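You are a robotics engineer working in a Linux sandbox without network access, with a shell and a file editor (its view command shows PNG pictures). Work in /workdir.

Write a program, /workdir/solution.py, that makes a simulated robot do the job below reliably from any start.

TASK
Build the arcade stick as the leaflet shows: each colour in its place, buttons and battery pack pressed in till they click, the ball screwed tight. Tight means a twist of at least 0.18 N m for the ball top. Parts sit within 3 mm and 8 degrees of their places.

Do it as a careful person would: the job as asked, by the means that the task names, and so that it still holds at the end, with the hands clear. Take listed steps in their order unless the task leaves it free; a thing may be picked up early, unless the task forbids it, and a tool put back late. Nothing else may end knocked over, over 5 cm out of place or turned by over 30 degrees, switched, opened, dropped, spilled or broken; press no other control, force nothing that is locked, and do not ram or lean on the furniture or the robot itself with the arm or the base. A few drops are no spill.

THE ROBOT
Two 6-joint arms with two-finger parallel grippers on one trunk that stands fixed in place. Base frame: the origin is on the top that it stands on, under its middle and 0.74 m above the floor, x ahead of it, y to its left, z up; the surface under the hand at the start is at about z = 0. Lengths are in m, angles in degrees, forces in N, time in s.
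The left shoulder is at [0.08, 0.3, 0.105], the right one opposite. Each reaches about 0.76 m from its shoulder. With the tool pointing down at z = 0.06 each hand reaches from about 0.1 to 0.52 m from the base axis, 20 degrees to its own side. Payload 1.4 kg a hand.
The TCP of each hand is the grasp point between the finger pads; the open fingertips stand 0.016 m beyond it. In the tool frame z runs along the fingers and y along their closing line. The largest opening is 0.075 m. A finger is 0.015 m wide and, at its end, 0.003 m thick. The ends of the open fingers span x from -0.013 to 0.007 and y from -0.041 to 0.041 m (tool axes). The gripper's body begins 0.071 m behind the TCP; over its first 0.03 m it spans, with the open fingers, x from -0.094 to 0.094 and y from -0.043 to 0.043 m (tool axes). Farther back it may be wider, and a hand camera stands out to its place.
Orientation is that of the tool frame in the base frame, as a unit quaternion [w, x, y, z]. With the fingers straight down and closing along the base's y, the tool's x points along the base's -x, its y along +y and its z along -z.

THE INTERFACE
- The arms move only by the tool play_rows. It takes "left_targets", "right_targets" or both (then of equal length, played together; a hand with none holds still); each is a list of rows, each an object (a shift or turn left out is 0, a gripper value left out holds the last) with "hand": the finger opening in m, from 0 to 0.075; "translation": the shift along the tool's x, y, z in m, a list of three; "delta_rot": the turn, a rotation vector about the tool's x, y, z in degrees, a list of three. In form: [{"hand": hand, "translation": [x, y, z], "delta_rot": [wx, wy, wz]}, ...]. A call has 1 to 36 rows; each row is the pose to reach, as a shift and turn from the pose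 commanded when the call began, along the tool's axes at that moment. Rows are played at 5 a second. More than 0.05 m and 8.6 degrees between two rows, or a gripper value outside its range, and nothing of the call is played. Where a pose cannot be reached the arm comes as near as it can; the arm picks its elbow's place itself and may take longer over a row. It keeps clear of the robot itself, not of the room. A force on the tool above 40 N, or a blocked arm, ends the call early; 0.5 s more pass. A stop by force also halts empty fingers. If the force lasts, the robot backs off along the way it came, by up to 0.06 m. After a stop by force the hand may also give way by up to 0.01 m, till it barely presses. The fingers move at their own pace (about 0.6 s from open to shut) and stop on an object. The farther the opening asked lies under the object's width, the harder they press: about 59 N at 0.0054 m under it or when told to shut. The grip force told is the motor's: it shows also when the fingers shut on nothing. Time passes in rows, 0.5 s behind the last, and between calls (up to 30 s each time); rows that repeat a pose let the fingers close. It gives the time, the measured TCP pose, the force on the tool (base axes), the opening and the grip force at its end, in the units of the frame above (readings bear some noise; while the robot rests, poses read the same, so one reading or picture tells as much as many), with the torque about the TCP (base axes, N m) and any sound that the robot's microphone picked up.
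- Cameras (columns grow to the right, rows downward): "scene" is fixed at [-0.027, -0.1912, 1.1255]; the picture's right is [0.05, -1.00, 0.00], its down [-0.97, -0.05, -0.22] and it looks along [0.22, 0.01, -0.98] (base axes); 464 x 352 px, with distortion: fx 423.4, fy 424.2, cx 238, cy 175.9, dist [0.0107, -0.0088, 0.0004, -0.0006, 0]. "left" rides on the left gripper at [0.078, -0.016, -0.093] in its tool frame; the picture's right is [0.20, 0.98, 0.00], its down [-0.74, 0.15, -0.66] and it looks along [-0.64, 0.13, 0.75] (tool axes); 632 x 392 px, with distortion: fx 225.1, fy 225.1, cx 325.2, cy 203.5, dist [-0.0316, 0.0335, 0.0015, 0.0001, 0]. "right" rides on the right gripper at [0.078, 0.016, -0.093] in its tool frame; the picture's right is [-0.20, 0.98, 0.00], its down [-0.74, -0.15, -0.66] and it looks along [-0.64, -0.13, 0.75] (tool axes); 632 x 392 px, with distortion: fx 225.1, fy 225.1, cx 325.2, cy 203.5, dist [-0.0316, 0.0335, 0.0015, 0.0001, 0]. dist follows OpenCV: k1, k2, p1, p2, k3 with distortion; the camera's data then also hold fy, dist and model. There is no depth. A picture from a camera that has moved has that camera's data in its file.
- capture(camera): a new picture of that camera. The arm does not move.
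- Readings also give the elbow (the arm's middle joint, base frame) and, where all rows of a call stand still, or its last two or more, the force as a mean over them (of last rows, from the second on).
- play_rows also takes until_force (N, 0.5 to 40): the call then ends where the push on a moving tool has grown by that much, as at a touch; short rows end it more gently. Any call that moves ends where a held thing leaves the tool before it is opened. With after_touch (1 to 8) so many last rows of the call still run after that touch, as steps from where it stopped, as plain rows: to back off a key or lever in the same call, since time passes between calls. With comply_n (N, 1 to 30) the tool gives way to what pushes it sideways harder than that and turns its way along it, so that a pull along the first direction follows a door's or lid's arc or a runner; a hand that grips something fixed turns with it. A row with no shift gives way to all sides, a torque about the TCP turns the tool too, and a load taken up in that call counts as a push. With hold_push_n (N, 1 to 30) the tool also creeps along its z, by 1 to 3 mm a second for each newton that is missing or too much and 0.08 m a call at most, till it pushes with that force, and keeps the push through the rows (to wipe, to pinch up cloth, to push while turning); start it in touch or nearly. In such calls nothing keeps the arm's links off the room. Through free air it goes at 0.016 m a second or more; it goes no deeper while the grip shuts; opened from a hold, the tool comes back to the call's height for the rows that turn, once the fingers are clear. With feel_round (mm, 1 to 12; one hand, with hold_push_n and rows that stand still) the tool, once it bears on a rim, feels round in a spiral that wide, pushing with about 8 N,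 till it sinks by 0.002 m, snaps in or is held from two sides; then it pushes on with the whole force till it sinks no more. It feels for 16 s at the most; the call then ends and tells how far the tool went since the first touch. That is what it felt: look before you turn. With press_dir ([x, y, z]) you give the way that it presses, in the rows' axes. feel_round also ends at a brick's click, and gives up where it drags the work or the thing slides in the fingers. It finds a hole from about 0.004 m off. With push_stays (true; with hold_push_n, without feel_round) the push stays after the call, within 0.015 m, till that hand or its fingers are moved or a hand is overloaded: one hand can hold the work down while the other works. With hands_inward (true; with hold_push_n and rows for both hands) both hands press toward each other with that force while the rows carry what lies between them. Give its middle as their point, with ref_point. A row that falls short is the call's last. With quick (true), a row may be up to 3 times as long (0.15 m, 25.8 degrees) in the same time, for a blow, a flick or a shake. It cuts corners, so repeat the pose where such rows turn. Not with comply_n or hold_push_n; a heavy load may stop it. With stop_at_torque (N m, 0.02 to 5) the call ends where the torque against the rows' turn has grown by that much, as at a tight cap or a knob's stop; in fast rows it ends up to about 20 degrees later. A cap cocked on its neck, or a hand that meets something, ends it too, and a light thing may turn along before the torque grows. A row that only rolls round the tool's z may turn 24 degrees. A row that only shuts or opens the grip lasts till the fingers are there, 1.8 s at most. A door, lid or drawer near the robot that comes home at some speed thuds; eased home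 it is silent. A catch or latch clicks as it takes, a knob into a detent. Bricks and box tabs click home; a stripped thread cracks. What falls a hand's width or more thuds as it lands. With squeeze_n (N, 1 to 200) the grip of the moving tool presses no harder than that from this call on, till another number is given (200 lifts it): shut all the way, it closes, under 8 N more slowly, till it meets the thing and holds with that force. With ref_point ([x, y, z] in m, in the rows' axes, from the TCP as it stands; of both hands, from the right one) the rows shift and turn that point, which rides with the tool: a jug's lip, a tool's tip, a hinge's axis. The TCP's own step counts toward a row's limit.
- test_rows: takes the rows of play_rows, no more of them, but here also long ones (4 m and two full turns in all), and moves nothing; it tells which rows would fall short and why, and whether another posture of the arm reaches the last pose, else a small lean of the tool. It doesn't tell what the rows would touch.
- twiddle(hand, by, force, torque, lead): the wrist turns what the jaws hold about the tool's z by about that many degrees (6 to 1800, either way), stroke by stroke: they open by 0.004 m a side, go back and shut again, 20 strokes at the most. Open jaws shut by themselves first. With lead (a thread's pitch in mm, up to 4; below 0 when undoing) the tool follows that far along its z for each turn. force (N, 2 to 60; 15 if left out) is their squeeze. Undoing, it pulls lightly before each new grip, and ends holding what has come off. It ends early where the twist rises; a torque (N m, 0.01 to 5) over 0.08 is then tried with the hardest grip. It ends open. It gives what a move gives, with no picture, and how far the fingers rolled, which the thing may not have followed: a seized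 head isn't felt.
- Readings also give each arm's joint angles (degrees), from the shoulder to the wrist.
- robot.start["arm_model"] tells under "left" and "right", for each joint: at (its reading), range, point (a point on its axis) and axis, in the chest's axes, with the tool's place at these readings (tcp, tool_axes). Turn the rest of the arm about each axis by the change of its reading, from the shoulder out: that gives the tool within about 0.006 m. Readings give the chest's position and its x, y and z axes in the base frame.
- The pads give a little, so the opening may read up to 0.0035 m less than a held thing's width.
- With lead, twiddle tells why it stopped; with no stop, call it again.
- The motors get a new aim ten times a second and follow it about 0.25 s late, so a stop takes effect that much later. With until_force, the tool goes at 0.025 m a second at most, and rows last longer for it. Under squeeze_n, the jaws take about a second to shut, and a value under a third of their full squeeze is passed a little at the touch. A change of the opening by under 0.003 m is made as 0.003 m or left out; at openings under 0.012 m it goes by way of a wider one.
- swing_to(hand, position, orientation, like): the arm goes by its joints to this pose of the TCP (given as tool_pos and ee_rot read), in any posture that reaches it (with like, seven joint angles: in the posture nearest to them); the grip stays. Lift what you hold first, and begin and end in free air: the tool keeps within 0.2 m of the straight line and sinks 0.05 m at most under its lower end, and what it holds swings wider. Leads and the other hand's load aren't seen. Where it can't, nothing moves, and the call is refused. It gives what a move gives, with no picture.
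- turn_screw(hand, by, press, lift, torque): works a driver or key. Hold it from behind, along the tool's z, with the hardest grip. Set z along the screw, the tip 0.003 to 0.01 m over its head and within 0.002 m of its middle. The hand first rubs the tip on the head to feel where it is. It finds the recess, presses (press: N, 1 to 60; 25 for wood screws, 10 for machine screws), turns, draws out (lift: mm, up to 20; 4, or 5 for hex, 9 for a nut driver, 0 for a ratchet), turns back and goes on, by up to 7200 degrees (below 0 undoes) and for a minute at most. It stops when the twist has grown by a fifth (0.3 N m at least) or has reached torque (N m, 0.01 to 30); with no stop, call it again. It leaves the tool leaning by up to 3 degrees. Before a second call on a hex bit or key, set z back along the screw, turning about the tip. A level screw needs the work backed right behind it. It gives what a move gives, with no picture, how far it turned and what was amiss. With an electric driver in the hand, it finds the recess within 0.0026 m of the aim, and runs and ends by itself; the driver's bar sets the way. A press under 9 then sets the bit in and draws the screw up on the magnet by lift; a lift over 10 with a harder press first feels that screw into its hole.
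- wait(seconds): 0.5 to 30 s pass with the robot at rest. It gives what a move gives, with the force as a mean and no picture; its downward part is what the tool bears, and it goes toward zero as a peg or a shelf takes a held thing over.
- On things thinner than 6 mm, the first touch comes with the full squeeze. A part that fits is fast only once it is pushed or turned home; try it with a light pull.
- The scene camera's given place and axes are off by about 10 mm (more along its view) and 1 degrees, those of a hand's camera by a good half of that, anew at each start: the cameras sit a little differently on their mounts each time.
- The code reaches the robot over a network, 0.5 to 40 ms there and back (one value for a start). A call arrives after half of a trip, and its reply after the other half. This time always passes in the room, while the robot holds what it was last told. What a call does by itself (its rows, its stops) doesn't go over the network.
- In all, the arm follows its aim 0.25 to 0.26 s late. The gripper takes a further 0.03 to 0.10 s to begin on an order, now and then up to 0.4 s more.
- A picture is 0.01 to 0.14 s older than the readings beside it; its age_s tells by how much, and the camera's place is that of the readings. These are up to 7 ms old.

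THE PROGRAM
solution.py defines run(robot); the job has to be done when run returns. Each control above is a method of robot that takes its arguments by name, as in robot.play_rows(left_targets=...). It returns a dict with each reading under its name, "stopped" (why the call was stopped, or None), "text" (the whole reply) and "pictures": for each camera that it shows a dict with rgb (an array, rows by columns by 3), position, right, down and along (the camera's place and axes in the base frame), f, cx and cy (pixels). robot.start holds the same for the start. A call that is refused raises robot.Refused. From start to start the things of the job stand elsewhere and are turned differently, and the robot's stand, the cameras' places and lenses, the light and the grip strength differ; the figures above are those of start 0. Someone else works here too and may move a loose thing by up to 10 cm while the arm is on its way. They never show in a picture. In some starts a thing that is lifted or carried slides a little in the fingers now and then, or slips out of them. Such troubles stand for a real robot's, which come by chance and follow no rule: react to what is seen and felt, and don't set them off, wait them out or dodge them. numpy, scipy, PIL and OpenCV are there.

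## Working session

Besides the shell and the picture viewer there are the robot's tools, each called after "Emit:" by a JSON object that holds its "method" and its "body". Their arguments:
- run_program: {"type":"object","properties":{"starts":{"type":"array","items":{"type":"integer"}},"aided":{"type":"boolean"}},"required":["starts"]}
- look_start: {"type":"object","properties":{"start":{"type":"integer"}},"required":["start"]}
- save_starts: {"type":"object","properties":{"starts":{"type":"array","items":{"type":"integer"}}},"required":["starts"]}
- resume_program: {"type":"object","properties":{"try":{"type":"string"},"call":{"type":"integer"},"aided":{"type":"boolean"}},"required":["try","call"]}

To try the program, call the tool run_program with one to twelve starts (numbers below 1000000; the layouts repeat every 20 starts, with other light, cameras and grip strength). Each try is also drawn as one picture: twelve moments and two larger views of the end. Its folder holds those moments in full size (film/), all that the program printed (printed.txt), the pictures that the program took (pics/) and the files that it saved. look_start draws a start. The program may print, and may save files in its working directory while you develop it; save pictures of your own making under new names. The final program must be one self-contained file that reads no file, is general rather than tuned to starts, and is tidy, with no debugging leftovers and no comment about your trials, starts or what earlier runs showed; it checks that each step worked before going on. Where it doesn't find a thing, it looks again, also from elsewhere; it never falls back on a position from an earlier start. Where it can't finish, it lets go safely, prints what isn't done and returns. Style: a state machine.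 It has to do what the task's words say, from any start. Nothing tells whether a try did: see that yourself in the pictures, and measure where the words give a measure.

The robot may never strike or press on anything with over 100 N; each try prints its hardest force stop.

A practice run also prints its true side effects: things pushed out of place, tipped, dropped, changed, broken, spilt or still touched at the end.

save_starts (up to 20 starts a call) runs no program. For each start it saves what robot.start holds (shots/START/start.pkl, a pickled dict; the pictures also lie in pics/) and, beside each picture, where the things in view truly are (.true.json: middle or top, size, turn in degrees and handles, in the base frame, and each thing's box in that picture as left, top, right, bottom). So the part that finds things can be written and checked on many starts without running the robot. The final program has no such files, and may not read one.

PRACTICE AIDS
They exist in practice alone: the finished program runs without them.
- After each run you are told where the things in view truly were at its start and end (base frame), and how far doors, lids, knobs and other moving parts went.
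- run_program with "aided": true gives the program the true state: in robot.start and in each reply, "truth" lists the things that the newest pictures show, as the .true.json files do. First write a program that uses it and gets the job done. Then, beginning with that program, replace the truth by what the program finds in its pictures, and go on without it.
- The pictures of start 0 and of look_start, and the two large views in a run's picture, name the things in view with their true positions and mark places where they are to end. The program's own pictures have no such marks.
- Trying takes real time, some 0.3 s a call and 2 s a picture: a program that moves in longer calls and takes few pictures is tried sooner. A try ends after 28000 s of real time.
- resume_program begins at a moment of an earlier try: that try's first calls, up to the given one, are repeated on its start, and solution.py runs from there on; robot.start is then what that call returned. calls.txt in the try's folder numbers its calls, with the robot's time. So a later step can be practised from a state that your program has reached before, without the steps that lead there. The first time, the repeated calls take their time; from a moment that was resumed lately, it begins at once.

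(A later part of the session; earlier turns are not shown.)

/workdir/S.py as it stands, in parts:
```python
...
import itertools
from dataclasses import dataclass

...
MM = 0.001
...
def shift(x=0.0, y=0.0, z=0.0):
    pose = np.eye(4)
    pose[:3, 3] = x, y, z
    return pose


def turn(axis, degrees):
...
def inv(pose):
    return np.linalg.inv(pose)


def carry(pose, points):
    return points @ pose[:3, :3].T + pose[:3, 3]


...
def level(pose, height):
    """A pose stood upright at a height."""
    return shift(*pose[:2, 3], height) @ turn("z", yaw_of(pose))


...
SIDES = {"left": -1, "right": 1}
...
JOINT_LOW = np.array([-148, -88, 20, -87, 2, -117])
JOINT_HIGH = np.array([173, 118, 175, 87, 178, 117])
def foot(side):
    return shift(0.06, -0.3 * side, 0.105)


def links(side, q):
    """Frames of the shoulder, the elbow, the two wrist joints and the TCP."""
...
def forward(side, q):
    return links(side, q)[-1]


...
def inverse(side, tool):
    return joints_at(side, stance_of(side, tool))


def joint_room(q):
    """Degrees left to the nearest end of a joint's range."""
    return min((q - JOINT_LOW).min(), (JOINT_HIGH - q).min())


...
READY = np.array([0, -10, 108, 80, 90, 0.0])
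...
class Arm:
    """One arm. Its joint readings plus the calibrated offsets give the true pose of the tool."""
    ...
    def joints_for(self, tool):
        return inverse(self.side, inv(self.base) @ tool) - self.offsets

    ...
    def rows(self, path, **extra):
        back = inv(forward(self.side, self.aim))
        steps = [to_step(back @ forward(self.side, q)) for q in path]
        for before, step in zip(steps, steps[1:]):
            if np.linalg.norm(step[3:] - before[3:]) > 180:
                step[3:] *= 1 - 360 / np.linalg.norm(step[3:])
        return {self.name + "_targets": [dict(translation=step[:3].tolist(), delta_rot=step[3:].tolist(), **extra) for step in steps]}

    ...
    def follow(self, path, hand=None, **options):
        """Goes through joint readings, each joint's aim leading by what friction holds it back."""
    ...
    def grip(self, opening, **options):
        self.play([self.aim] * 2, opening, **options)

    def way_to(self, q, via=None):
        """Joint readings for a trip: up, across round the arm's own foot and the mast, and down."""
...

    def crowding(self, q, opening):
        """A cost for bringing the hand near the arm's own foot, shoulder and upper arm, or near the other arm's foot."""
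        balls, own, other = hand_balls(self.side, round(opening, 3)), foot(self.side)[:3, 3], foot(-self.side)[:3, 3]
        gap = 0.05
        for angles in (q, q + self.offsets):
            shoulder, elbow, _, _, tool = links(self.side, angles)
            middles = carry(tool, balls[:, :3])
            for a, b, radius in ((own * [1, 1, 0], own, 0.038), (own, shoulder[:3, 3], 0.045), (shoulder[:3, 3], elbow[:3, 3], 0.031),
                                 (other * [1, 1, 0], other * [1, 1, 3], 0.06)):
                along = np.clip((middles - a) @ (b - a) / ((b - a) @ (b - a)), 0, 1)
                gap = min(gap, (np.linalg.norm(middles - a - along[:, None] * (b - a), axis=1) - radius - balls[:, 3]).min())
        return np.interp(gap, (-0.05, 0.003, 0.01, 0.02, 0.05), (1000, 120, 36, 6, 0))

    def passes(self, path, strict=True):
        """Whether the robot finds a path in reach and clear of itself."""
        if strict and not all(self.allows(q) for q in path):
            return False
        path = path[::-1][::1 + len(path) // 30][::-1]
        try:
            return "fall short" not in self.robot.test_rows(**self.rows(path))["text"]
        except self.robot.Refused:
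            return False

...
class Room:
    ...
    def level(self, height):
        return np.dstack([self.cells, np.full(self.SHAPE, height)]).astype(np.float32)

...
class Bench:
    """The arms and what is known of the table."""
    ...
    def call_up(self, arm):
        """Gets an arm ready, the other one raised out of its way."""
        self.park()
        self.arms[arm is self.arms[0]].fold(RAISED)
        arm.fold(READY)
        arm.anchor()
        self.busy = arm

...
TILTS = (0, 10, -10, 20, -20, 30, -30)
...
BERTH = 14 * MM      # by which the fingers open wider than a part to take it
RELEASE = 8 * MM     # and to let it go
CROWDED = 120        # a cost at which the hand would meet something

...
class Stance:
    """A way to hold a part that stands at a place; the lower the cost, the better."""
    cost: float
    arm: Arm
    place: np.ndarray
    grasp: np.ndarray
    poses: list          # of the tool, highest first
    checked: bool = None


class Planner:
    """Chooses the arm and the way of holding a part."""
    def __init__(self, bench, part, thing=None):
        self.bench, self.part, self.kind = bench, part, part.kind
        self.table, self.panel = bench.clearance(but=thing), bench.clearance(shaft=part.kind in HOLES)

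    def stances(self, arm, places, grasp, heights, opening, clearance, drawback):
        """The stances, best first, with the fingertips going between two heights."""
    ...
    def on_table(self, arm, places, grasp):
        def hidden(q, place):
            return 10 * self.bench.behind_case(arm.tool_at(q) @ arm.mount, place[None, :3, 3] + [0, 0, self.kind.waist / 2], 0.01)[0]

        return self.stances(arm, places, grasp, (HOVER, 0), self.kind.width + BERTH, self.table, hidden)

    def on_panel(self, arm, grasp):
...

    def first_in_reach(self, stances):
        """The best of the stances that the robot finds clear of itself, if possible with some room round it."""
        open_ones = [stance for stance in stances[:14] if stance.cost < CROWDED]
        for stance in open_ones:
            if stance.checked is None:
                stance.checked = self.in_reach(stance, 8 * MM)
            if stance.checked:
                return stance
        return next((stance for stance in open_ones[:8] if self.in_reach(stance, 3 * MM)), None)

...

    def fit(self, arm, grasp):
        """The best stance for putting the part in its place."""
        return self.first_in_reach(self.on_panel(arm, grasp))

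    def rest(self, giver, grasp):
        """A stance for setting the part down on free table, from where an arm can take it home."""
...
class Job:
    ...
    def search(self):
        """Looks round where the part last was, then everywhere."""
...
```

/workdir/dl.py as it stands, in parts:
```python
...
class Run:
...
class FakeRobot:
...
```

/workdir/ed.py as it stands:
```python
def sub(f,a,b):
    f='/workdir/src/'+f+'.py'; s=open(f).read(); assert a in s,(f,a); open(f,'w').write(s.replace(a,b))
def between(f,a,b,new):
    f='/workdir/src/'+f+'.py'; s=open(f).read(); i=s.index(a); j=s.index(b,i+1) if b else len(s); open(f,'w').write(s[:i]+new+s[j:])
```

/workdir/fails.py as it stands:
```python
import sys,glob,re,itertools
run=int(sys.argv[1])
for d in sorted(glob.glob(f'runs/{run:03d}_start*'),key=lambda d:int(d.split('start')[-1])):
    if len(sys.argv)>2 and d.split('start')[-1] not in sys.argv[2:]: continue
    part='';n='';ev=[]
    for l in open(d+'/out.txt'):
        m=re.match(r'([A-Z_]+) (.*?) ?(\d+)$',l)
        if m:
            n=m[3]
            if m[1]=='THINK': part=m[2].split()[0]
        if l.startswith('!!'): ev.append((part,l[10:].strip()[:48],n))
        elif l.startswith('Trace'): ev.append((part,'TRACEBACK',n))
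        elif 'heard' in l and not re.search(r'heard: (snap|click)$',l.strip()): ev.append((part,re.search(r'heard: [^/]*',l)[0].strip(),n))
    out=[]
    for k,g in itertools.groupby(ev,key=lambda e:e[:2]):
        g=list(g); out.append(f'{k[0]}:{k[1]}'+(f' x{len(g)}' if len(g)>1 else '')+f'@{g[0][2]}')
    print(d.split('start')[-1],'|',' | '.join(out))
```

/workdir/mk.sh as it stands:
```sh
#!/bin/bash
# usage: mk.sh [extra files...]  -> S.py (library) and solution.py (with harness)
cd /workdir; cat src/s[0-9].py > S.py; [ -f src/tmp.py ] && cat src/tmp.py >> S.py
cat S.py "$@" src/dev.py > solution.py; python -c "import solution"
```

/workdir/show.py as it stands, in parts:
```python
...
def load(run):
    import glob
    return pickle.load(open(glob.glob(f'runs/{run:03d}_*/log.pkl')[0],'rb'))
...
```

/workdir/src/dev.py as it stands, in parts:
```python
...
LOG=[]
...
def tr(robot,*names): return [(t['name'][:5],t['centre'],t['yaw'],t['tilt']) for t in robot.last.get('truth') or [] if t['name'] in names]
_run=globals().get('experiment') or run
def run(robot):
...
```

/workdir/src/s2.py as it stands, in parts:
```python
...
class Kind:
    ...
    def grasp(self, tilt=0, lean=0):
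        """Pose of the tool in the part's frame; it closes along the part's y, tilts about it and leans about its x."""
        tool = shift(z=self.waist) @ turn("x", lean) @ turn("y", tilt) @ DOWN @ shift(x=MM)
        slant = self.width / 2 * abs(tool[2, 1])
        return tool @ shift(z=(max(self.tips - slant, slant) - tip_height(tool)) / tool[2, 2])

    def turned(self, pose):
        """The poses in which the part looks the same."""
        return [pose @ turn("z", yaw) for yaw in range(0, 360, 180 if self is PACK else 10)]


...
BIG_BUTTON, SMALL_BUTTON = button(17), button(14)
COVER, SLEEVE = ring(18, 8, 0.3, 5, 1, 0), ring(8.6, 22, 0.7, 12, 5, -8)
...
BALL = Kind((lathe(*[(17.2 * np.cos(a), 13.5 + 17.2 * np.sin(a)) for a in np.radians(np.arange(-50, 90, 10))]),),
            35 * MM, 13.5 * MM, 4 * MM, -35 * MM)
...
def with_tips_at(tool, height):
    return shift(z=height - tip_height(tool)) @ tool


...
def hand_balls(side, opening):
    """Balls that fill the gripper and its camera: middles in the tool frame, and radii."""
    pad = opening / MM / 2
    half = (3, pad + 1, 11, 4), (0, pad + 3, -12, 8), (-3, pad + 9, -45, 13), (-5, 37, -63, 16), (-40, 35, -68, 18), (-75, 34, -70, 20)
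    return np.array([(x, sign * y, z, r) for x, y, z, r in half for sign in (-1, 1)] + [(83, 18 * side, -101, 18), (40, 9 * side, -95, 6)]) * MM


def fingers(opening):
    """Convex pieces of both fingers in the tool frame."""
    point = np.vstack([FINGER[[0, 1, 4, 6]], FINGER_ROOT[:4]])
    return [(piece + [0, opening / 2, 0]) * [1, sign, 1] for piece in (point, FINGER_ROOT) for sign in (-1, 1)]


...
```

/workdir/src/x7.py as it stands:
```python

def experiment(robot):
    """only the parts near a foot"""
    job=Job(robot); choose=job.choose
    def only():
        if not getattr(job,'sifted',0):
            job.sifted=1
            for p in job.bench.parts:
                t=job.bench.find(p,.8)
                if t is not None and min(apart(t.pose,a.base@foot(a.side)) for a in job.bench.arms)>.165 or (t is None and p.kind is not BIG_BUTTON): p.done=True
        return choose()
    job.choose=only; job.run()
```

Emit:
{"method": "run_program", "body": {"starts": [42,43,51,53,50,56], "aided": true}}

```text
start 42: the program ran to its end; ended at 320 s after 223 calls; force stops 0; side effects: none; picture: runs/017_start42/film.png
truly, at the start (base frame, m): arcade stick case middle [0.282, -0.144, 0.044], turned -94.0 degrees; dust cover middle [0.34, 0.085, 0.004], turned -63.0 degrees; lever sleeve middle [0.31, 0.139, 0.011], turned -61.0 degrees; red arcade button middle [0.249, -0.337, 0.014], turned -99.0 degrees; yellow arcade button middle [0.153, 0.148, 0.014], turned -60.0 degrees; green arcade button middle [0.256, -0.414, 0.014], turned -107.0 degrees; blue arcade button middle [0.099, 0.008, 0.014], turned -97.0 degrees; orange arcade button middle [0.111, -0.417, 0.014], turned -110.0 degrees; white arcade button middle [0.238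, 0.136, 0.014], turned -126.0 degrees; purple arcade button middle [0.254, 0.059, 0.014], turned -92.0 degrees; small black button middle [0.393, -0.345, 0.014], turned -69.0 degrees; small black button middle [0.313, -0.451, 0.014], turned -83.0 degrees; battery pack middle [0.384, -0.421, 0.016], turned -83.0 degrees; ball top middle [0.425, 0.126, 0.016], turned -100.0 degrees; folded white t-shirt middle [0.294, 0.32, 0.031], turned -89.0 degrees; folded yellow t-shirt middle [0.286, 0.312, 0.01], turned -91.0 degrees
truly, at the end (base frame, m): arcade stick case middle [0.282, -0.144, 0.044], turned -94.0 degrees; dust cover middle [0.34, 0.085, 0.004], turned -63.0 degrees; lever sleeve middle [0.31, 0.139, 0.011], turned -61.0 degrees; red arcade button middle [0.249, -0.337, 0.014], turned -99.0 degrees; yellow arcade button middle [0.153, 0.148, 0.014], turned -60.0 degrees; green arcade button middle [0.258, -0.417, 0.014], turned -107.0 degrees; blue arcade button middle [0.099, 0.008, 0.014], turned -97.0 degrees; orange arcade button middle [0.241, -0.129, 0.046], turned -64.0 degrees; white arcade button middle [0.238, 0.136, 0.014], turned -126.0 degrees; purple arcade button middle [0.254, 0.059, 0.014], turned -92.0 degrees; pink arcade button middle [0.237, -0.261, 0.046], turned -30.0 degrees; small black button middle [0.393, -0.345, 0.014], turned -69.0 degrees; small black button middle [0.313, -0.451, 0.014], turned -83.0 degrees; battery pack middle [0.384, -0.421, 0.016], turned -83.0 degrees; ball top middle [0.425, 0.126, 0.016], turned -100.0 degrees; leaflet middle [0.555, -0.179, 0.133], turned -98.0 degrees
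The arcade stick is built.
END calls 223 pics 38 real 238 sim 320.0

start 43: the program ran to its end; ended at 324 s after 202 calls; force stops 0; side effects: none; picture: runs/017_start43/film.png
truly, at the start (base frame, m): arcade stick case middle [0.258, -0.023, 0.044], turned -85.0 degrees; dust cover middle [0.321, 0.182, 0.004], turned -110.0 degrees; lever sleeve middle [0.404, 0.112, 0.011], turned -113.0 degrees; red arcade button middle [0.371, -0.252, 0.014], turned -89.0 degrees; yellow arcade button middle [0.124, 0.21, 0.014], turned -115.0 degrees; green arcade button middle [0.25, -0.266, 0.014], turned -74.0 degrees; blue arcade button middle [0.076, 0.077, 0.014], turned -71.0 degrees; orange arcade button middle [0.141, -0.298, 0.014], turned -71.0 degrees; white arcade button middle [0.217, 0.247, 0.014], turned -110.0 degrees; purple arcade button middle [0.239, 0.181, 0.014], turned -122.0 degrees; pink arcade button middle [0.094, -0.152, 0.014], turned -96.0 degrees; small black button middle [0.307, -0.25, 0.014], turned -68.0 degrees; small black button middle [0.324, -0.332, 0.014], turned -55.0 degrees; battery pack middle [0.466, -0.236, 0.016], turned -75.0 degrees; ball top middle [0.392, 0.252, 0.016], turned -99.0 degrees; folded white t-shirt middle [0.294, 0.42, 0.031], turned -89.0 degrees
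truly, at the end (base frame, m): arcade stick case middle [0.258, -0.023, 0.044], turned -85.0 degrees; dust cover middle [0.321, 0.182, 0.004], turned -110.0 degrees; lever sleeve middle [0.404, 0.112, 0.011], turned -113.0 degrees; red arcade button middle [0.371, -0.252, 0.014], turned -89.0 degrees; yellow arcade button middle [0.275, -0.054, 0.046], turned -70.0 degrees; green arcade button middle [0.25, -0.266, 0.014], turned -74.0 degrees; blue arcade button middle [0.076, 0.077, 0.014], turned -71.0 degrees; orange arcade button middle [0.215, -0.015, 0.046], turned -35.0 degrees; white arcade button middle [0.217, 0.247, 0.014], turned -110.0 degrees; purple arcade button middle [0.239, 0.181, 0.014], turned -122.0 degrees; pink arcade button middle [0.232, -0.146, 0.046], turned -111.0 degrees; small black button middle [0.307, -0.25, 0.014], turned -68.0 degrees; small black button middle [0.324, -0.332, 0.014], turned -55.0 degrees; battery pack middle [0.466, -0.236, 0.016], turned -75.0 degrees; ball top middle [0.392, 0.252, 0.016], turned -99.0 degrees
The arcade stick is built.
END calls 202 pics 40 real 239 sim 323.7

start 51: the program ran to its end; ended at 488 s after 266 calls; force stops 0; side effects: none; picture: runs/017_start51/film.png
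truly, at the start (base frame, m): arcade stick case middle [0.256, -0.024, 0.044], turned -79.0 degrees; dust cover middle [0.336, 0.194, 0.004], turned -85.0 degrees; lever sleeve middle [0.368, 0.258, 0.011], turned -101.0 degrees; red arcade button middle [0.243, -0.233, 0.014], turned -101.0 degrees; yellow arcade button middle [0.182, 0.238, 0.014], turned -111.0 degrees; green arcade button middle [0.265, -0.302, 0.014], turned -68.0 degrees; blue arcade button middle [0.204, 0.182, 0.014], turned -86.0 degrees; orange arcade button middle [0.156, -0.331, 0.014], turned -72.0 degrees; white arcade button middle [0.262, 0.263, 0.014], turned -79.0 degrees; purple arcade button middle [0.263, 0.189, 0.014], turned -85.0 degrees; pink arcade button middle [0.101, -0.126, 0.014], turned -113.0 degrees; small black button middle [0.301, -0.227, 0.014], turned -58.0 degrees; small black button middle [0.32, -0.314, 0.014], turned -92.0 degrees; battery pack middle [0.385, -0.285, 0.016], turned -73.0 degrees; ball top middle [0.417, 0.198, 0.016], turned -115.0 degrees; folded white t-shirt middle [0.294, 0.42, 0.031], turned -89.0 degrees
truly, at the end (base frame, m): arcade stick case middle [0.256, -0.024, 0.044], turned -79.0 degrees; dust cover middle [0.336, 0.194, 0.004], turned -85.0 degrees; lever sleeve middle [0.368, 0.258, 0.011], turned -101.0 degrees; red arcade button middle [0.243, -0.233, 0.014], turned -101.0 degrees; yellow arcade button middle [0.276, -0.053, 0.046], turned -140.0 degrees; green arcade button middle [0.264, -0.302, 0.014], turned -69.0 degrees; blue arcade button middle [0.204, 0.182, 0.014], turned -86.0 degrees; orange arcade button middle [0.213, -0.02, 0.046], turned 120.0 degrees; white arcade button middle [0.262, 0.263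, 0.014], turned -79.0 degrees; purple arcade button middle [0.263, 0.189, 0.014], turned -85.0 degrees; pink arcade button middle [0.101, -0.126, 0.014], turned -113.0 degrees; small black button middle [0.301, -0.227, 0.014], turned -58.0 degrees; small black button middle [0.32, -0.314, 0.014], turned -92.0 degrees; battery pack middle [0.395, -0.289, 0.016], turned -75.0 degrees; ball top middle [0.417, 0.198, 0.016], turned -115.0 degrees
The arcade stick is built.
END calls 266 pics 54 real 337 sim 487.7

start 53: the program ran to its end; ended at 678 s after 497 calls; force stops 0; side effects: none; picture: runs/017_start53/film.png
truly, at the start (base frame, m): arcade stick case middle [0.298, -0.038, 0.044], turned -86.0 degrees; dust cover middle [0.312, 0.181, 0.004], turned -69.0 degrees; lever sleeve middle [0.384, 0.182, 0.011], turned -64.0 degrees; red arcade button middle [0.275, -0.234, 0.014], turned -92.0 degrees; yellow arcade button middle [0.13, 0.17, 0.014], turned -121.0 degrees; green arcade button middle [0.379, -0.319, 0.014], turned -97.0 degrees; blue arcade button middle [0.066, 0.145, 0.014], turned -78.0 degrees; orange arcade button middle [0.173, -0.325, 0.014], turned -90.0 degrees; white arcade button middle [0.212, 0.249, 0.014], turned -99.0 degrees; purple arcade button middle [0.223, 0.192, 0.014], turned -75.0 degrees; pink arcade button middle [0.167, -0.237, 0.014], turned -120.0 degrees; small black button middle [0.382, -0.231, 0.014], turned -87.0 degrees; small black button middle [0.325, -0.245, 0.014], turned -100.0 degrees; battery pack middle [0.465, -0.266, 0.016], turned -89.0 degrees; ball top middle [0.377, 0.233, 0.016], turned -69.0 degrees; folded white t-shirt middle [0.294, 0.42, 0.031], turned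 -89.0 degrees
truly, at the end (base frame, m): arcade stick case middle [0.298, -0.038, 0.044], turned -86.0 degrees; dust cover middle [0.312, 0.181, 0.004], turned -69.0 degrees; lever sleeve middle [0.384, 0.182, 0.011], turned -64.0 degrees; red arcade button middle [0.275, -0.234, 0.014], turned -92.0 degrees; yellow arcade button middle [0.314, -0.069, 0.046], turned 112.0 degrees; green arcade button middle [0.379, -0.319, 0.014], turned -97.0 degrees; blue arcade button middle [0.314, -0.157, 0.046], turned 167.0 degrees; orange arcade button middle [0.255, -0.029, 0.046], turned -16.0 degrees; white arcade button middle [0.268, -0.072, 0.046], turned 166.0 degrees; purple arcade button middle [0.223, 0.192, 0.014], turned -75.0 degrees; pink arcade button middle [0.268, -0.16, 0.046], turned -95.0 degrees; small black button middle [0.382, -0.231, 0.014], turned -87.0 degrees; small black button middle [0.325, -0.245, 0.014], turned -100.0 degrees; battery pack middle [0.465, -0.266, 0.016], turned -89.0 degrees; ball top middle [0.377, 0.233, 0.016], turned -69.0 degrees
The arcade stick is built.
END calls 497 pics 58 real 444 sim 678.1

start 50: the program ran to its end; ended at 258 s after 165 calls; force stops 0; side effects: none; picture: runs/017_start50/film.png
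truly, at the start (base frame, m): arcade stick case middle [0.263, -0.042, 0.044], turned -87.0 degrees; dust cover middle [0.315, 0.162, 0.004], turned -71.0 degrees; lever sleeve middle [0.321, 0.269, 0.011], turned -81.0 degrees; red arcade button middle [0.245, -0.243, 0.014], turned -92.0 degrees; yellow arcade button middle [0.099, 0.126, 0.014], turned -113.0 degrees; green arcade button middle [0.241, -0.299, 0.014], turned -98.0 degrees; blue arcade button middle [0.182, 0.209, 0.014], turned -117.0 degrees; orange arcade button middle [0.118, -0.171, 0.014], turned -61.0 degrees; white arcade button middle [0.372, 0.247, 0.014], turned -76.0 degrees; purple arcade button middle [0.256, 0.216, 0.014], turned -84.0 degrees; pink arcade button middle [0.177, -0.242, 0.014], turned -95.0 degrees; small black button middle [0.353, -0.241, 0.014], turned -106.0 degrees; small black button middle [0.315, -0.34, 0.014], turned -70.0 degrees; battery pack middle [0.386, -0.316, 0.016], turned -105.0 degrees; ball top middle [0.393, 0.186, 0.016], turned -113.0 degrees; folded white t-shirt middle [0.294, 0.42, 0.031], turned -89.0 degrees
truly, at the end (base frame, m): arcade stick case middle [0.263, -0.042, 0.044], turned -87.0 degrees; dust cover middle [0.315, 0.162, 0.004], turned -71.0 degrees; lever sleeve middle [0.321, 0.269, 0.011], turned -81.0 degrees; red arcade button middle [0.245, -0.243, 0.014], turned -92.0 degrees; yellow arcade button middle [0.099, 0.126, 0.014], turned -113.0 degrees; green arcade button middle [0.241, -0.299, 0.014], turned -98.0 degrees; blue arcade button middle [0.279, -0.162, 0.046], turned -144.0 degrees; orange arcade button middle [0.221, -0.033, 0.046], turned -29.0 degrees; white arcade button middle [0.372, 0.247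, 0.014], turned -76.0 degrees; purple arcade button middle [0.256, 0.216, 0.014], turned -84.0 degrees; pink arcade button middle [0.233, -0.164, 0.046], turned -52.0 degrees; small black button middle [0.353, -0.241, 0.014], turned -106.0 degrees; small black button middle [0.315, -0.34, 0.014], turned -70.0 degrees; battery pack middle [0.386, -0.316, 0.016], turned -105.0 degrees; ball top middle [0.393, 0.186, 0.016], turned -113.0 degrees
The arcade stick is built.
END calls 165 pics 37 real 194 sim 257.8

start 56: the program ran to its end; ended at 228 s after 136 calls; force stops 0; side effects: none; picture: runs/017_start56/film.png
truly, at the start (base frame, m): arcade stick case middle [0.289, -0.236, 0.044], turned -81.0 degrees; dust cover middle [0.315, -0.006, 0.004], turned -91.0 degrees; lever sleeve middle [0.329, 0.064, 0.011], turned -104.0 degrees; red arcade button middle [0.265, -0.446, 0.014], turned -107.0 degrees; yellow arcade button middle [0.188, 0.053, 0.014], turned -104.0 degrees; green arcade button middle [0.244, -0.511, 0.014], turned -108.0 degrees; blue arcade button middle [0.118, -0.129, 0.014], turned -111.0 degrees; orange arcade button middle [0.06, -0.454, 0.014], turned -118.0 degrees; white arcade button middle [0.274, 0.046, 0.014], turned -91.0 degrees; purple arcade button middle [0.378, -0.016, 0.014], turned -68.0 degrees; pink arcade button middle [0.14, -0.419, 0.014], turned -91.0 degrees; small black button middle [0.324, -0.451, 0.014], turned -97.0 degrees; small black button middle [0.302, -0.538, 0.014], turned -81.0 degrees; battery pack middle [0.403, -0.465, 0.016], turned -83.0 degrees; ball top middle [0.382, 0.054, 0.016], turned -115.0 degrees; folded white t-shirt middle [0.294, 0.22, 0.031],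 turned -89.0 degrees
truly, at the end (base frame, m): arcade stick case middle [0.289, -0.236, 0.044], turned -81.0 degrees; dust cover middle [0.315, -0.006, 0.004], turned -91.0 degrees; lever sleeve middle [0.329, 0.064, 0.011], turned -104.0 degrees; red arcade button middle [0.265, -0.446, 0.014], turned -107.0 degrees; yellow arcade button middle [0.188, 0.053, 0.014], turned -104.0 degrees; green arcade button middle [0.244, -0.511, 0.014], turned -108.0 degrees; blue arcade button middle [0.118, -0.129, 0.014], turned -111.0 degrees; orange arcade button middle [0.246, -0.231, 0.046], turned 39.0 degrees; white arcade button middle [0.274, 0.046, 0.014], turned -91.0 degrees; purple arcade button middle [0.378, -0.016, 0.014], turned -68.0 degrees; pink arcade button middle [0.269, -0.361, 0.046], turned 45.0 degrees; small black button middle [0.324, -0.451, 0.014], turned -97.0 degrees; small black button middle [0.302, -0.538, 0.014], turned -81.0 degrees; battery pack middle [0.403, -0.465, 0.016], turned -83.0 degrees; ball top middle [0.382, 0.054, 0.016], turned -115.0 degrees; leaflet middle [0.571, -0.171, 0.133], turned -86.0 degrees
The arcade stick is built.
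END calls 136 pics 32 real 168 sim 228.1
```

```bash
cd /workdir && python fails.py 17; for s in 42 43 51 53 50 56; do echo == $s; grep -E "^THINK|plan|leant|hardest|table" runs/017_start$s/out.txt | cut -c1-150 | paste -sd' ' | sed 's/THINK/\n/g' | tr -s ' '; done
```

```text
42 | orange:a row fell short@87 | pink:a row fell short@152 | pink:set down for a new grasp@177
43 | orange:set down for a new grasp@118 | pink:no clear way@167
50 | 
51 | orange:a row fell short@167 | orange:no way to take it@172 | orange:a row fell short@185 | orange:no way to take it x2@190 | orange:set down for a new grasp@214
53 | yellow:not where it was@94 | blue:a row fell short@165 | orange:set down for a new grasp@348
56 | 
== 42

 orange button 71 plan right True tilt 10 lean 0 cost 19.6 yaw 10 [-43. -16. 147. 56. 97. -54.] [ 55.86 -430.11] table 3.5 push 16.7 
 orange button 93 plan right True tilt 10 lean 0 cost 86.9 yaw -10 [-48. -12. 143. 57. 95. -38.] [ 56.76 -425.15] table 3.3 push 15.6 
 pink button 145 plan right False tilt 31 lean -10 cost 38.9 yaw -50 [-41. 10. 135. 67. 94. 12.] [ 74.7 -368.51] 
 pink button 154 plan right False tilt 31 lean 10 cost 94.1 yaw 10 [-18. 7. 139. 66. 96. -30.] [ 73.91 -367.89] table 4.2 push 15.6 
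 pink button 186 plan right True tilt 0 lean 0 cost 1.6 yaw -90 [-17. 9. 120. 51. 89. 71.] [ 285.22 -351.54] table -0.9 push 7.6
== 43

 yellow button 63 plan left True tilt 10 lean 0 cost 6.2 yaw -10 [ 34. -14. 145. 59. 84. 22.] [138.5 215.78] table 0.3 push 16.6 
 orange button 98 plan right False tilt 31 lean -10 cost 46.2 yaw -20 [ -6. 9. 136. 68. 92. 15.] [ 151.03 -302.25] table 2.2 push 13.8 
 orange button 126 plan right True tilt 0 lean 0 cost 1.6 yaw -70 [ 12. 23. 102. 56. 90. 80.] [ 400.6 -189.78] table -2.0 push 6.7 
 pink button 165 plan right True tilt 0 lean 0 cost 1.0 yaw 20 [ 63. -14. 143. 53. 90. 41.] [ 108.73 -149.97] 
 pink button 168 plan right True tilt 0 lean 0 cost 7.1 yaw 40 [ 67. -12. 141. 53. 90. 25.] [ 108.73 -149.97] table 1.4 push 15.5
== 51

 yellow button 85 plan left True tilt 0 lean 0 cost 9.9 yaw 10 [ 18. -22. 147. 51. 87. 31.] [176.18 241.43] table 1.1 push 16.2 
 orange button 123 
 orange button 159 plan right False tilt 31 lean 10 cost 119.3 yaw 30 [ 3. 6. 139. 63. 96. -27.] [ 145.55 -328.46] 
 orange button 172 
 orange button 177 plan right False tilt 31 lean 10 cost 112.9 yaw 30 [ 3. 6. 138. 63. 96. -27.] [ 146.24 -328.01] 
 orange button 190 
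 orange button 195 
 orange button 200 plan right False tilt 31 lean -10 cost 101.1 yaw -20 [-14. 8. 136. 64. 97. 11.] [ 146.14 -327.78] table 1.6 push 12.9 
 orange button 223 plan right True tilt 0 lean 0 cost 0.2 yaw -1 [-8. 34. 84. 58. 91. -6.] [ 430.03 -355.31] table -1.4 push 7.8
== 53

 yellow button 86 plan left True tilt 0 lean 0 cost 2.3 yaw -10 [ 51. -18. 145. 52. 90. 39.] [122.9 179.38] 
 yellow button 97 plan right True tilt 0 lean 0 cost 1.2 yaw 170 [ 85. 31. 89. 56. 91. -87.] [156.12 93.93] table 2.2 push 7.8 
 blue button 142 plan right True tilt 10 lean 0 cost 6.4 yaw -30 [ 84. 34. 87. 51. 82. 112.] [ 61.02 152.29] 
 blue button 167 plan left True tilt 20 lean 0 cost 0.8 yaw -60 [ 78. 8. 128. 61. 84. 15.] [ 59.66 151.52] table 2.4 push 13.1 
 orange button 325 plan right False tilt 31 lean -10 cost 11.5 yaw -20 [-12. 11. 133. 64. 95. 10.] [ 171.08 -320.92] table 2.2 push 12.0 
 orange button 357 plan right True tilt 0 lean 0 cost 0.2 yaw 90 [ 77. 6. 123. 47. 91. -15.] [140.43 -71.36] table 0.7 push 10.6 
 white button 409 plan left True tilt 10 lean 0 cost 3.1 yaw 70 [ 14. -23. 146. 54. 100. 82.] [205.72 257.55] table -1.5 push 13.5 
 pink button 455 plan right True tilt 10 lean 0 cost 11.2 yaw -10 [ 17. -15. 145. 55. 86. 25.] [ 163.46 -232.98] table 0.2 push 14.5
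== 50

 blue button 64 plan right True tilt 20 lean 0 cost 3.8 yaw 60 [78. 55. 49. 57. 97. 17.] [177.67 205.59] table 4.3 push 4.5 
 orange button 99 plan right True tilt 0 lean 0 cost 2.7 yaw 10 [ 54. -18. 145. 53. 91. 44.] [ 115.48 -180.75] table 0.8 push 14.8 
 pink button 129 plan right True tilt 0 lean 0 cost 6.9 yaw -20 [ 16. -20. 146. 53. 91. 36.] [ 171.75 -251.67] table 0.1 push 14.6
== 56

 orange button 69 plan right True tilt 0 lean 0 cost 0.4 yaw -140 [-101. -13. 142. 51. 88. 38.] [ 59.54 -462.89] table 4.5 push 19.0 
 pink button 103 plan right True tilt 0 lean 0 cost 1.8 yaw -110 [-69. -16. 144. 52. 88. 40.] [ 141.59 -429.5 ] table 2.7 push 15.3
```

```bash
cd /workdir && grep -h -B3 "short by" runs/017*/out.txt | cut -c1-200 | grep -v "^--"; python - <<'E'
from dl import *
for st in (42,51,53):
    r=Run(17,st)
    a=Arm(FakeRobot(st),'right')
    for e in r.L:
        if e['call']=='play_rows' and 'short by' in e['r']['text']:
            q=np.delete(e['r']['right_joint angles'],2); f=[x for x in r.L if x['call']=='follow' and x['n']>=e['n']][0]
            print(st,e['n'],f['who'],q,f['goal'].round(),e['r']['right_opening'],a.crowding(q,e['r']['right_opening']),a.crowding(f['goal'],e['r']['right_opening']))
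E
```

```text
   locate [0.71 0.27 0.33] [122, 48, 59] [ 1.71  0.22 -0.03]
   table 3.5 push 16.7
TAKE  87
   [91 play_rows] right hand out of reach, approached as far as the arm can: row 1 (row 1: the arm would meet the robot's body; short by 0.006 m and 0.0 degrees)
APPROACH  149
   locate [0.72 0.15 0.14] [118, 38, 35] [-0.79  0.61  0.01]
STRADDLE  152
   [153 play_rows] right hand out of reach, approached as far as the arm can: row 1 (row 1: the arm would meet the robot's body; short by 0.007 m and 1.0 degrees)
   locate [0.65 0.29 0.34] [114, 51, 66] [-2.56  1.    0.01]
STRADDLE  167
   locate [0.63 0.34 0.3 ] [111, 60, 54] [0.52 0.95 0.01]
   [170 play_rows] right hand out of reach, approached as far as the arm can: row 10 (row 10: the arm would meet the robot's body; short by 0.005 m and 0.0 degrees)
   locate [0.7  0.3  0.17] [124, 52, 39] [-3.2   0.56  0.01]
STRADDLE  185
   locate [0.63 0.36 0.35] [111, 63, 63] [0.39 0.52 0.01]
   [188 play_rows] right hand out of reach, approached as far as the arm can: row 9 (row 9: the arm would meet the robot's body; short by 0.004 m and 0.0 degrees)
APPROACH  162
   locate [0.8  0.12 0.16] [146, 28, 34] [-1.36 -0.77  0.02]
STRADDLE  165
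   [166 play_rows] right hand out of reach, approached as far as the arm can: row 1 (row 1: the arm would meet the robot's body; short by 0.008 m and 0.0 degrees)
42 91 settle [-41.5 -18.  144.3  60.4  97.2 -52. ] [-42. -19. 145.  60.  97. -52.] 0.0479 5.787447508219564 8.180159215068286
42 153 straddle [-41.3   2.7 128.6  80.9  93.7  12.2] [-41.   4. 131.  77.  94.  12.] 0.0479 10.427432619517159 17.37841965698444
51 170 touch [  3.6   2.9 137.   68.6  96.5 -26.2] [  4.   6. 139.  62.  96. -26.] 0.0476 21.65634734349765 35.900500173508554
51 188 touch [  3.7   2.5 137.2  68.4  96.2 -26.3] [  4.   6. 139.  62.  96. -26.] 0.048 22.934166503856375 35.33617224565658
53 166 straddle [ 83.7  32.1  77.8  62.7  81.8 112.1] [ 84.  32.  82.  58.  82. 112.] 0.0475 1.9674684974633179 1.8123024159380359
```

```bash
cd /workdir && cat > src/x6.py <<'E'

def experiment(robot):
    bench=Bench(robot); L,R=bench.arms
    for arm in bench.arms: arm.follow(arm.way_to(READY))
    def probes(seed,count,tag,**extra):
        rng=np.random.default_rng(seed); n=0
        while n<count:
            az=rng.uniform(-95,95); z=rng.choice([rng.uniform(-.012,.015),rng.uniform(.015,.07)])
            G=turn('z',rng.uniform(-180,180))@BIG_BUTTON.grasp(rng.uniform(-33,33),rng.uniform(-12,12))
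            qs=[]
            for r in np.arange(.21,.04,-.004):
                q=inverse(1,with_tips_at(foot(1)@turn('z',az)@shift(r)@G,z))
                if joint_room(q)<1 or (qs and np.abs(q-qs[-1]).max()>8): break
                qs.append(q)
            if r>.11: continue
            qs=qs[-36:]; n+=1
            try: t=robot._r.test_rows(**R.rows(qs,**extra))['text']
            except Exception as e: print(e); continue
            LOG.append(dict(call='probe',qs=np.array(qs),text=t,tag=tag,opening=R.opening))
    R.grip(0); probes(1,60,'shut'); probes(1,60,'shut+hand',hand=.048)
    R.grip(.048); probes(1,1800,'open')
E
./mk.sh src/x6.py
```

```text
(no output)
```

Emit:
{"method": "run_program", "body": {"starts": [0], "aided": true}}

```text
start 0: the program ran to its end; ended at 47 s after 1924 calls; force stops 0; side effects: none; picture: runs/018_start0/film.png
truly, at the start (base frame, m): arcade stick case middle [0.211, -0.311, 0.044], turned -89.0 degrees; dust cover middle [0.346, -0.24, 0.004], turned -60.0 degrees; lever sleeve middle [0.386, -0.121, 0.011], turned -85.0 degrees; red arcade button middle [0.266, -0.523, 0.014], turned -98.0 degrees; yellow arcade button middle [0.173, -0.068, 0.014], turned -67.0 degrees; green arcade button middle [0.268, -0.648, 0.014], turned -116.0 degrees; blue arcade button middle [0.171, -0.125, 0.014], turned -88.0 degrees; orange arcade button middle [0.135, -0.615, 0.014], turned -91.0 degrees; white arcade button middle [0.245, -0.069, 0.014], turned -91.0 degrees; purple arcade button middle [0.257, -0.121, 0.014], turned -98.0 degrees; pink arcade button middle [0.074, -0.482, 0.014], turned -112.0 degrees; small black button middle [0.269, -0.589, 0.014], turned -85.0 degrees; small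 black button middle [0.319, -0.572, 0.014], turned -72.0 degrees; battery pack middle [0.373, -0.557, 0.016], turned -94.0 degrees; ball top middle [0.385, -0.044, 0.016], turned -97.0 degrees; leaflet middle [0.541, -0.339, 0.133], turned -95.0 degrees
truly, at the end (base frame, m): arcade stick case middle [0.211, -0.311, 0.044], turned -89.0 degrees; dust cover middle [0.346, -0.24, 0.004], turned -60.0 degrees; lever sleeve middle [0.386, -0.121, 0.011], turned -85.0 degrees; red arcade button middle [0.266, -0.523, 0.014], turned -98.0 degrees; yellow arcade button middle [0.173, -0.068, 0.014], turned -67.0 degrees; green arcade button middle [0.268, -0.648, 0.014], turned -116.0 degrees; blue arcade button middle [0.171, -0.125, 0.014], turned -88.0 degrees; orange arcade button middle [0.135, -0.615, 0.014], turned -91.0 degrees; white arcade button middle [0.245, -0.069, 0.014], turned -91.0 degrees; purple arcade button middle [0.257, -0.121, 0.014], turned -98.0 degrees; pink arcade button middle [0.074, -0.482, 0.014], turned -112.0 degrees; small black button middle [0.269, -0.589, 0.014], turned -85.0 degrees; small black button middle [0.319, -0.572, 0.014], turned -72.0 degrees; battery pack middle [0.373, -0.557, 0.016], turned -94.0 degrees; ball top middle [0.385, -0.044, 0.016], turned -97.0 degrees; folded white t-shirt middle [0.294, 0.12, 0.031], turned -89.0 degrees
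END calls 4 pics 0 real 833 sim 11.1
```

```bash
cd /workdir && cat > selfc.py <<'E'
from dl import *
import re
B=[];OK=[]; K=collections.defaultdict(list)
for run in (16,18):
  for e in Run(run,0).L:
    if e['call']=='probe':
        m=re.search(r'short: row (\d+)',e['text']); qs=e['qs']; K[e.get('tag')].append(int(m[1]) if m else 99)
        if e.get('tag','open')!='open': continue
        if not m: OK.append(qs[-1])
        elif int(m[1])>1: k=int(m[1])-1; B.append((qs[k]+qs[k-1])/2)
B=np.array(B);OK=np.array(OK); pickle.dump((B,OK),open('selfc.pkl','wb'))
print(len(B),len(OK))
for t in('shut','shut+hand','open'): print(K[t][:40])
E
python selfc.py
```

```text
2342 117
[17, 20, 23, 1, 18, 21, 17, 27, 20, 14, 17, 26, 15, 14, 24, 33, 26, 23, 33, 17, 30, 32, 23, 18, 17, 21, 21, 1, 31, 1, 27, 30, 1, 16, 1, 27, 24, 1, 18, 1]
[17, 20, 23, 1, 18, 21, 17, 27, 20, 14, 17, 26, 15, 14, 24, 33, 26, 23, 33, 17, 30, 32, 23, 18, 17, 21, 21, 1, 31, 1, 27, 30, 1, 16, 1, 27, 24, 1, 18, 1]
[16, 18, 22, 1, 12, 17, 16, 27, 14, 10, 15, 26, 8, 14, 20, 28, 19, 18, 30, 12, 24, 29, 19, 12, 17, 19, 14, 1, 26, 1, 25, 25, 1, 16, 1, 21, 20, 1, 19, 1]
```

```bash
cd /workdir && cat > selfc3.py <<'E'
from S import *
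import pickle,sys
np.set_printoptions(suppress=True,linewidth=220,precision=1)
B,OK=pickle.load(open('selfc.pkl','rb'))
def frames(Q):
    out=[]
    for q in Q:
        F=links(1,q); out.append((inv(foot(1))@F[4],inv(foot(1)@turn('z',q[0]))@F[4],inv(F[0])@F[4]))
    return np.array(out)
FB,FO=frames(B),frames(OK)
def box(p,b):
    d=np.abs(p-b[:3])-np.abs(b[3:6]); return np.linalg.norm(np.maximum(d,0),axis=-1)+np.minimum(d.max(-1),0)-b[6]
BX=[[0,0,-100,30,95,2,8],[0,0,-70,20,20,20,18],[0,0,-30,0,0,20,38],[20,0,0,0,15,0,35],[0,0,60,15,15,40,15],[0,0,130,15,15,40,15]]; FR=[0,0,1,1,2,2]; NB=42
def D(F,x,full=False):
    H=x[NB:].reshape(-1,4)
    P=[(F[:,i,:3,:3]@H[:,:3].T).transpose(0,2,1)+F[:,i,None,:3,3]*1e3 for i in (0,1,2)]
    d=np.stack([box(P[f],b) for f,b in zip(FR,x[:NB].reshape(-1,7))],-1)-H[:,3,None]
    return d if full else d.reshape(len(F),-1).min(1)
H=[[78,16,-93,20],[40,8,-90,8]]+[[x,s*y,z,r] for x,y,z,r in [(3,25,11,4),(0,27,-12,8),(0,30,-28,8),(-3,33,-45,13),(-5,37,-63,16),(-40,35,-68,18),(-75,34,-70,20),(-25,30,-20,6),(-50,32,-45,10)] for s in(-1,1)]+[[-44,0,-110,30],[0,0,-70,15],[83,16,-110,15]]
x0=np.r_[np.ravel(BX),np.ravel(H)].astype(float)
w=np.r_[np.full(NB,.05),np.full(len(H)*4,.2)]
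def res(x): return np.r_[D(FB,x),np.minimum(D(FO,x),0),(x-x0)*w]
x=least_squares(res,x0,loss='soft_l1',f_scale=3,max_nfev=60).x
print('fit',np.percentile(D(FB,x),[0,1,10,50,90,99,100]),np.percentile(D(FO,x),[0,10]))
print(x[:NB].reshape(-1,7)); d=D(FB,x,True); w=d.reshape(len(d),-1).argmin(1); 
for k,h in enumerate(x[NB:].reshape(-1,4)): print(h,[int((w==k*6+j).sum()) for j in range(6)])
e=D(FB,x)
for i in np.argsort(-e)[:6]: print(B[i],e[i].round(),divmod(int(w[i]),6),forward(1,B[i])[:3,3]*1e3)
Q=np.array([[-41.5,-18,144.3,60.4,97.2,-52],[-41.3,2.7,128.6,80.9,93.7,12.2],[3.6,2.9,137,68.6,96.5,-26.2],[83.7,32.1,77.8,62.7,81.8,112.1]])
d=D(frames(Q),x,True); print(d.reshape(len(d),-1).min(1),[divmod(int(a.argmin()),6) for a in d])
E
time python selfc3.py
```

```text
fit [-19.9  -8.8  -3.2  -0.1   3.4   6.9  33.9] [-4.6  3.1]
[[ -4.    1.9 -73.2  19.1  86.   13.8  22.4]
 [ -0.5  -1.3 -70.3  19.5  19.9  19.7  17.7]
 [ -0.   -0.  -30.    0.   -0.   20.   38. ]
 [ 22.2   2.1   0.9   2.8   0.1   5.4  39.4]
 [  0.1  -2.4  58.4  15.1  15.4  38.4  15.7]
 [ -1.    1.7 130.1  14.   14.6  39.9  13.9]]
[ 81.9  19.8 -93.9  15.4] [29, 0, 0, 208, 195, 0]
[  40.     5.7 -101.1    7.8] [0, 0, 0, 19, 0, 0]
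[ -0.4 -23.3   9.8   6.9] [132, 2, 0, 6, 0, 0]
[-3.1 24.  11.2  6.9] [90, 0, 0, 2, 0, 0]
[  1.7 -30.  -24.5   8. ] [30, 0, 0, 15, 0, 0]
[  2.9  32.8 -20.5   5.5] [38, 0, 0, 13, 0, 0]
[  2.1 -29.7 -28.8   9.3] [35, 0, 0, 41, 0, 0]
[  0.5  31.3 -28.    8.6] [9, 0, 0, 1, 0, 0]
[  0.7 -37.  -46.6  10.1] [63, 0, 0, 139, 0, 0]
[ -0.2  34.9 -47.4  13. ] [41, 0, 0, 69, 0, 0]
[ -5.  -37.7 -67.3  15.8] [15, 0, 0, 273, 0, 0]
[ -2.4  36.5 -61.7  15.9] [13, 0, 0, 192, 0, 0]
[-37.4 -34.8 -69.7  18.4] [13, 0, 0, 77, 0, 0]
[-40.   34.4 -67.8  18.1] [7, 0, 0, 105, 0, 0]
[-74.4 -31.7 -63.5  20.7] [22, 0, 0, 24, 0, 0]
[-77.7  28.6 -67.1  25.2] [43, 0, 0, 25, 0, 0]
[-31.3 -32.1 -24.7   8.1] [33, 0, 0, 10, 0, 0]
[-29.1  31.3 -25.5   8.4] [32, 0, 0, 7, 0, 0]
[-50.2 -33.8 -45.5  11.6] [15, 0, 0, 5, 0, 0]
[-50.   33.2 -43.4  12.4] [16, 0, 0, 9, 0, 0]
[ -43.6   -1.3 -110.3   31.6] [0, 0, 0, 2, 0, 0]
[ -1.7   0.4 -70.9  13. ] [0, 0, 0, 3, 0, 0]
[  81.2   19.5 -115.9   21. ] [5, 0, 0, 129, 90, 0]
[ 96.   -0.3 133.9  54.9 101.  -33.7] 34.0 (9, 0) [  97.8 -128.    18.7]
[ 96.2   0.6 129.9  74.  111.  -61.1] 32.0 (17, 0) [ 139.9 -151.2   68.2]
[ 97.3   6.3 119.6  80.2 101.6 -27.3] 23.0 (3, 0) [  94.3 -149.3   80.5]
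[ -3.  -40.  155.1  49.1  86.9  24.9] 10.0 (1, 3) [ 185.8 -279.2   16.8]
[ 66.4 -26.6 141.   73.1  82.4 -92.6] 10.0 (3, 0) [ 127.6 -199.2   51.6]
[ -5.2 -20.2 133.   63.8  63.4 -14.2] 10.0 (0, 3) [ 214.2 -248.8   83.6]
[  3.3   8.4   6.2 263.8] [(5, 0), (2, 0), (0, 4), (14, 5)]
real	2m50.393s
user	2m24.619s
sys	0m31.976s
```

```bash
cd /workdir && python - <<'E'
from ed import *
between('s2','    pad = opening / MM / 2\n','def fingers(opening):','''    pad = opening / MM / 2
    half = ((-1, pad, 10, 7), (2, pad + 7, -25, 8), (0, pad + 12, -47, 12), (-30, pad + 8, -25, 8), (-50, pad + 9, -44, 12),
            (-4, 37, -64, 16), (-39, 35, -69, 18), (-76, 30, -65, 22))
    camera = [(40, 6 * side, -100, 8), (82, 19 * side, -94, 16), (81, 19 * side, -116, 21)]
    return np.array([(x, sign * y, z, r) for x, y, z, r in half for sign in (-1, 1)] + camera) * MM


''')
between('s4','    def crowding(self','    def passes(','''    def crowding(self, q, opening):
        """A cost for bringing the hand near the feet, or near the arm's own shoulder and upper arm."""
        balls, gap = hand_balls(self.side, round(opening, 3)), np.inf
        for angles in (q, q + self.offsets):
            shoulder, *_, tool = links(self.side, angles)
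            boxes = [(foot(side), (0, 0, -73), (20, 86, 14), 22) for side in SIDES.values()]
            boxes += [(shoulder, (0, 0, 0), (0, 0, 0), 44), (shoulder, (0, 0, 130), (15, 15, 130), 15), (foot(-self.side), (0, 0, 0), (0, 0, 300), 65)]
            for frame, middle, half, rounding in boxes:
                beyond = np.abs(carry(inv(frame) @ tool, balls[:, :3]) / MM - middle) - half
                gap = min(gap, (np.linalg.norm(np.maximum(beyond, 0), axis=1) - rounding - balls[:, 3] / MM).min())
        return np.interp(gap, (-40, 3, 10, 20, 50), (1000, 120, 36, 6, 0))

''')
between('s7','    def first_in_reach(self','    def fit(self','''    def first_in_reach(self, stances, margins=MARGINS):
        """The best of the stances that the robot finds clear of itself, with the first margin that allows one."""
        for margin, stance in itertools.product(margins, stances[:8]):
            if stance.cost < CROWDED and margin not in stance.verdicts:
                stance.verdicts[margin] = self.in_reach(stance, margin)
            if stance.verdicts.get(margin):
                return stance
        return None

    def in_reach(self, stance, margin):
        arm, (highest, lowest) = stance.arm, stance.poses
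        if arm is not self.bench.busy:
            self.bench.call_up(arm)
        if self.empty_handed and abs(arm.opening - self.kind.width - BERTH) > 4 * MM:
            arm.grip(self.kind.width + BERTH)
        corners = [shift(x, y) @ pose for pose in (highest, shift(z=-0.008 - margin) @ lowest)
                   for x, y in margin * np.array([(1, 0), (0, 1), (-1, 0), (0, -1)])]
        joints = [np.clip(arm.joints_for(pose), JOINT_LOW + 0.1, JOINT_HIGH - 0.1) for pose in corners]
        return arm.passes([READY, READY + [joints[0][0], 0, 0, 0, 0, joints[0][5]]] + joints, strict=False)

    def pick(self, place):
        """The best stance for taking the part up, and whether it can be taken home in that grasp."""
        bench, kind, places = self.bench, self.kind, self.kind.turned(level(place, 0))
        offers = []   # cost, stances for taking it up, and those for putting it home if there are any
        for tilt, lean in [(tilt, 0) for tilt in TILTS] + list(itertools.product(TILTS, (-10, 10))):
            if offers and min(offer[0] for offer in offers) < 0.3 * abs(tilt) + (DETOUR if lean else 3) and self.best_of(offers, MARGINS[:1]):
                break
            for arm in bench.workers:
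                picks = self.on_table(arm, places, kind.grasp(tilt, lean))
                if picks:
                    fits = self.on_panel(arm, kind.grasp(tilt)) if not lean and (kind is not BALL or tilt == 0) else []
                    cost = picks[0].cost + abs(tilt) * (0.6 if kind is COVER else 0.3) + abs(lean) * 0.3 + (arm is not bench.busy)
                    offers += [(cost + DETOUR, picks, None)] + [(cost + fit.cost, picks, fits) for fit in fits[:1]]
        return self.best_of(offers, MARGINS) or (None, False)

    def best_of(self, offers, margins):
        for margin, (_, picks, fits) in itertools.product(margins, sorted(offers, key=lambda offer: offer[0])[:12]):
            pick = self.first_in_reach(picks, [margin])
            if pick and (self.first_in_reach(fits, [margin]) if fits else self.rest(pick.arm, pick.grasp)):
                return pick, bool(fits)
        return None

''')
sub('s7','    checked: bool = None\n','    verdicts: dict = field(default_factory=dict)   # whether it is in reach, by margin\n')
sub('s1','import dataclass','import dataclass, field')
sub('s7','CROWDED = 120 ','MARGINS = (8 * MM, 3 * MM)   # by which the hand may stray from a pose without meeting the robot\nDETOUR = 25          # the cost of setting a part down on the way\nCROWDED = 120 ')
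sub('s7','''        self.bench, self.part, self.kind = bench, part, part.kind
''','''        self.bench, self.part, self.kind, self.empty_handed = bench, part, part.kind, thing is not None
''')
sub('dev','_run=globals()','''_pinit=Planner.__init__
def pinit(self,bench,part,thing=None):
    _pinit(self,bench,part,thing)
    if thing is not None: LOG.append(dict(call='snap',n=bench.robot.n,part=part.name,place=thing.pose,heights=bench.room.heights.astype(np.float16),case=bench.case,things=[(t.kind.width,t.kind.height,t.colour,t.pose,t is thing) for t in bench.things],placed=[p.placed for p in bench.parts],arms=[(a.base,a.offsets,a.mount,a.elbow_room,a.calibrated) for a in bench.arms]))
Planner.__init__=pinit
_run=globals()''')
E
./mk.sh src/x7.py; cat > t.py <<'E'
from dl import *
B,OK=pickle.load(open('selfc.pkl','rb')); a=Arm(FakeRobot(0),'right')
c=np.array([a.crowding(q,.048) for q in B]); g=np.interp(-c,(-1000,-120,-36,-6,0),(-40,3,10,20,50)); print(np.percentile(g,[0,1,10,50,90,99,100]))
E
python t.py
```

```text
[-21.17 -10.21  -4.87   0.09   3.92   8.41  35.98]
```

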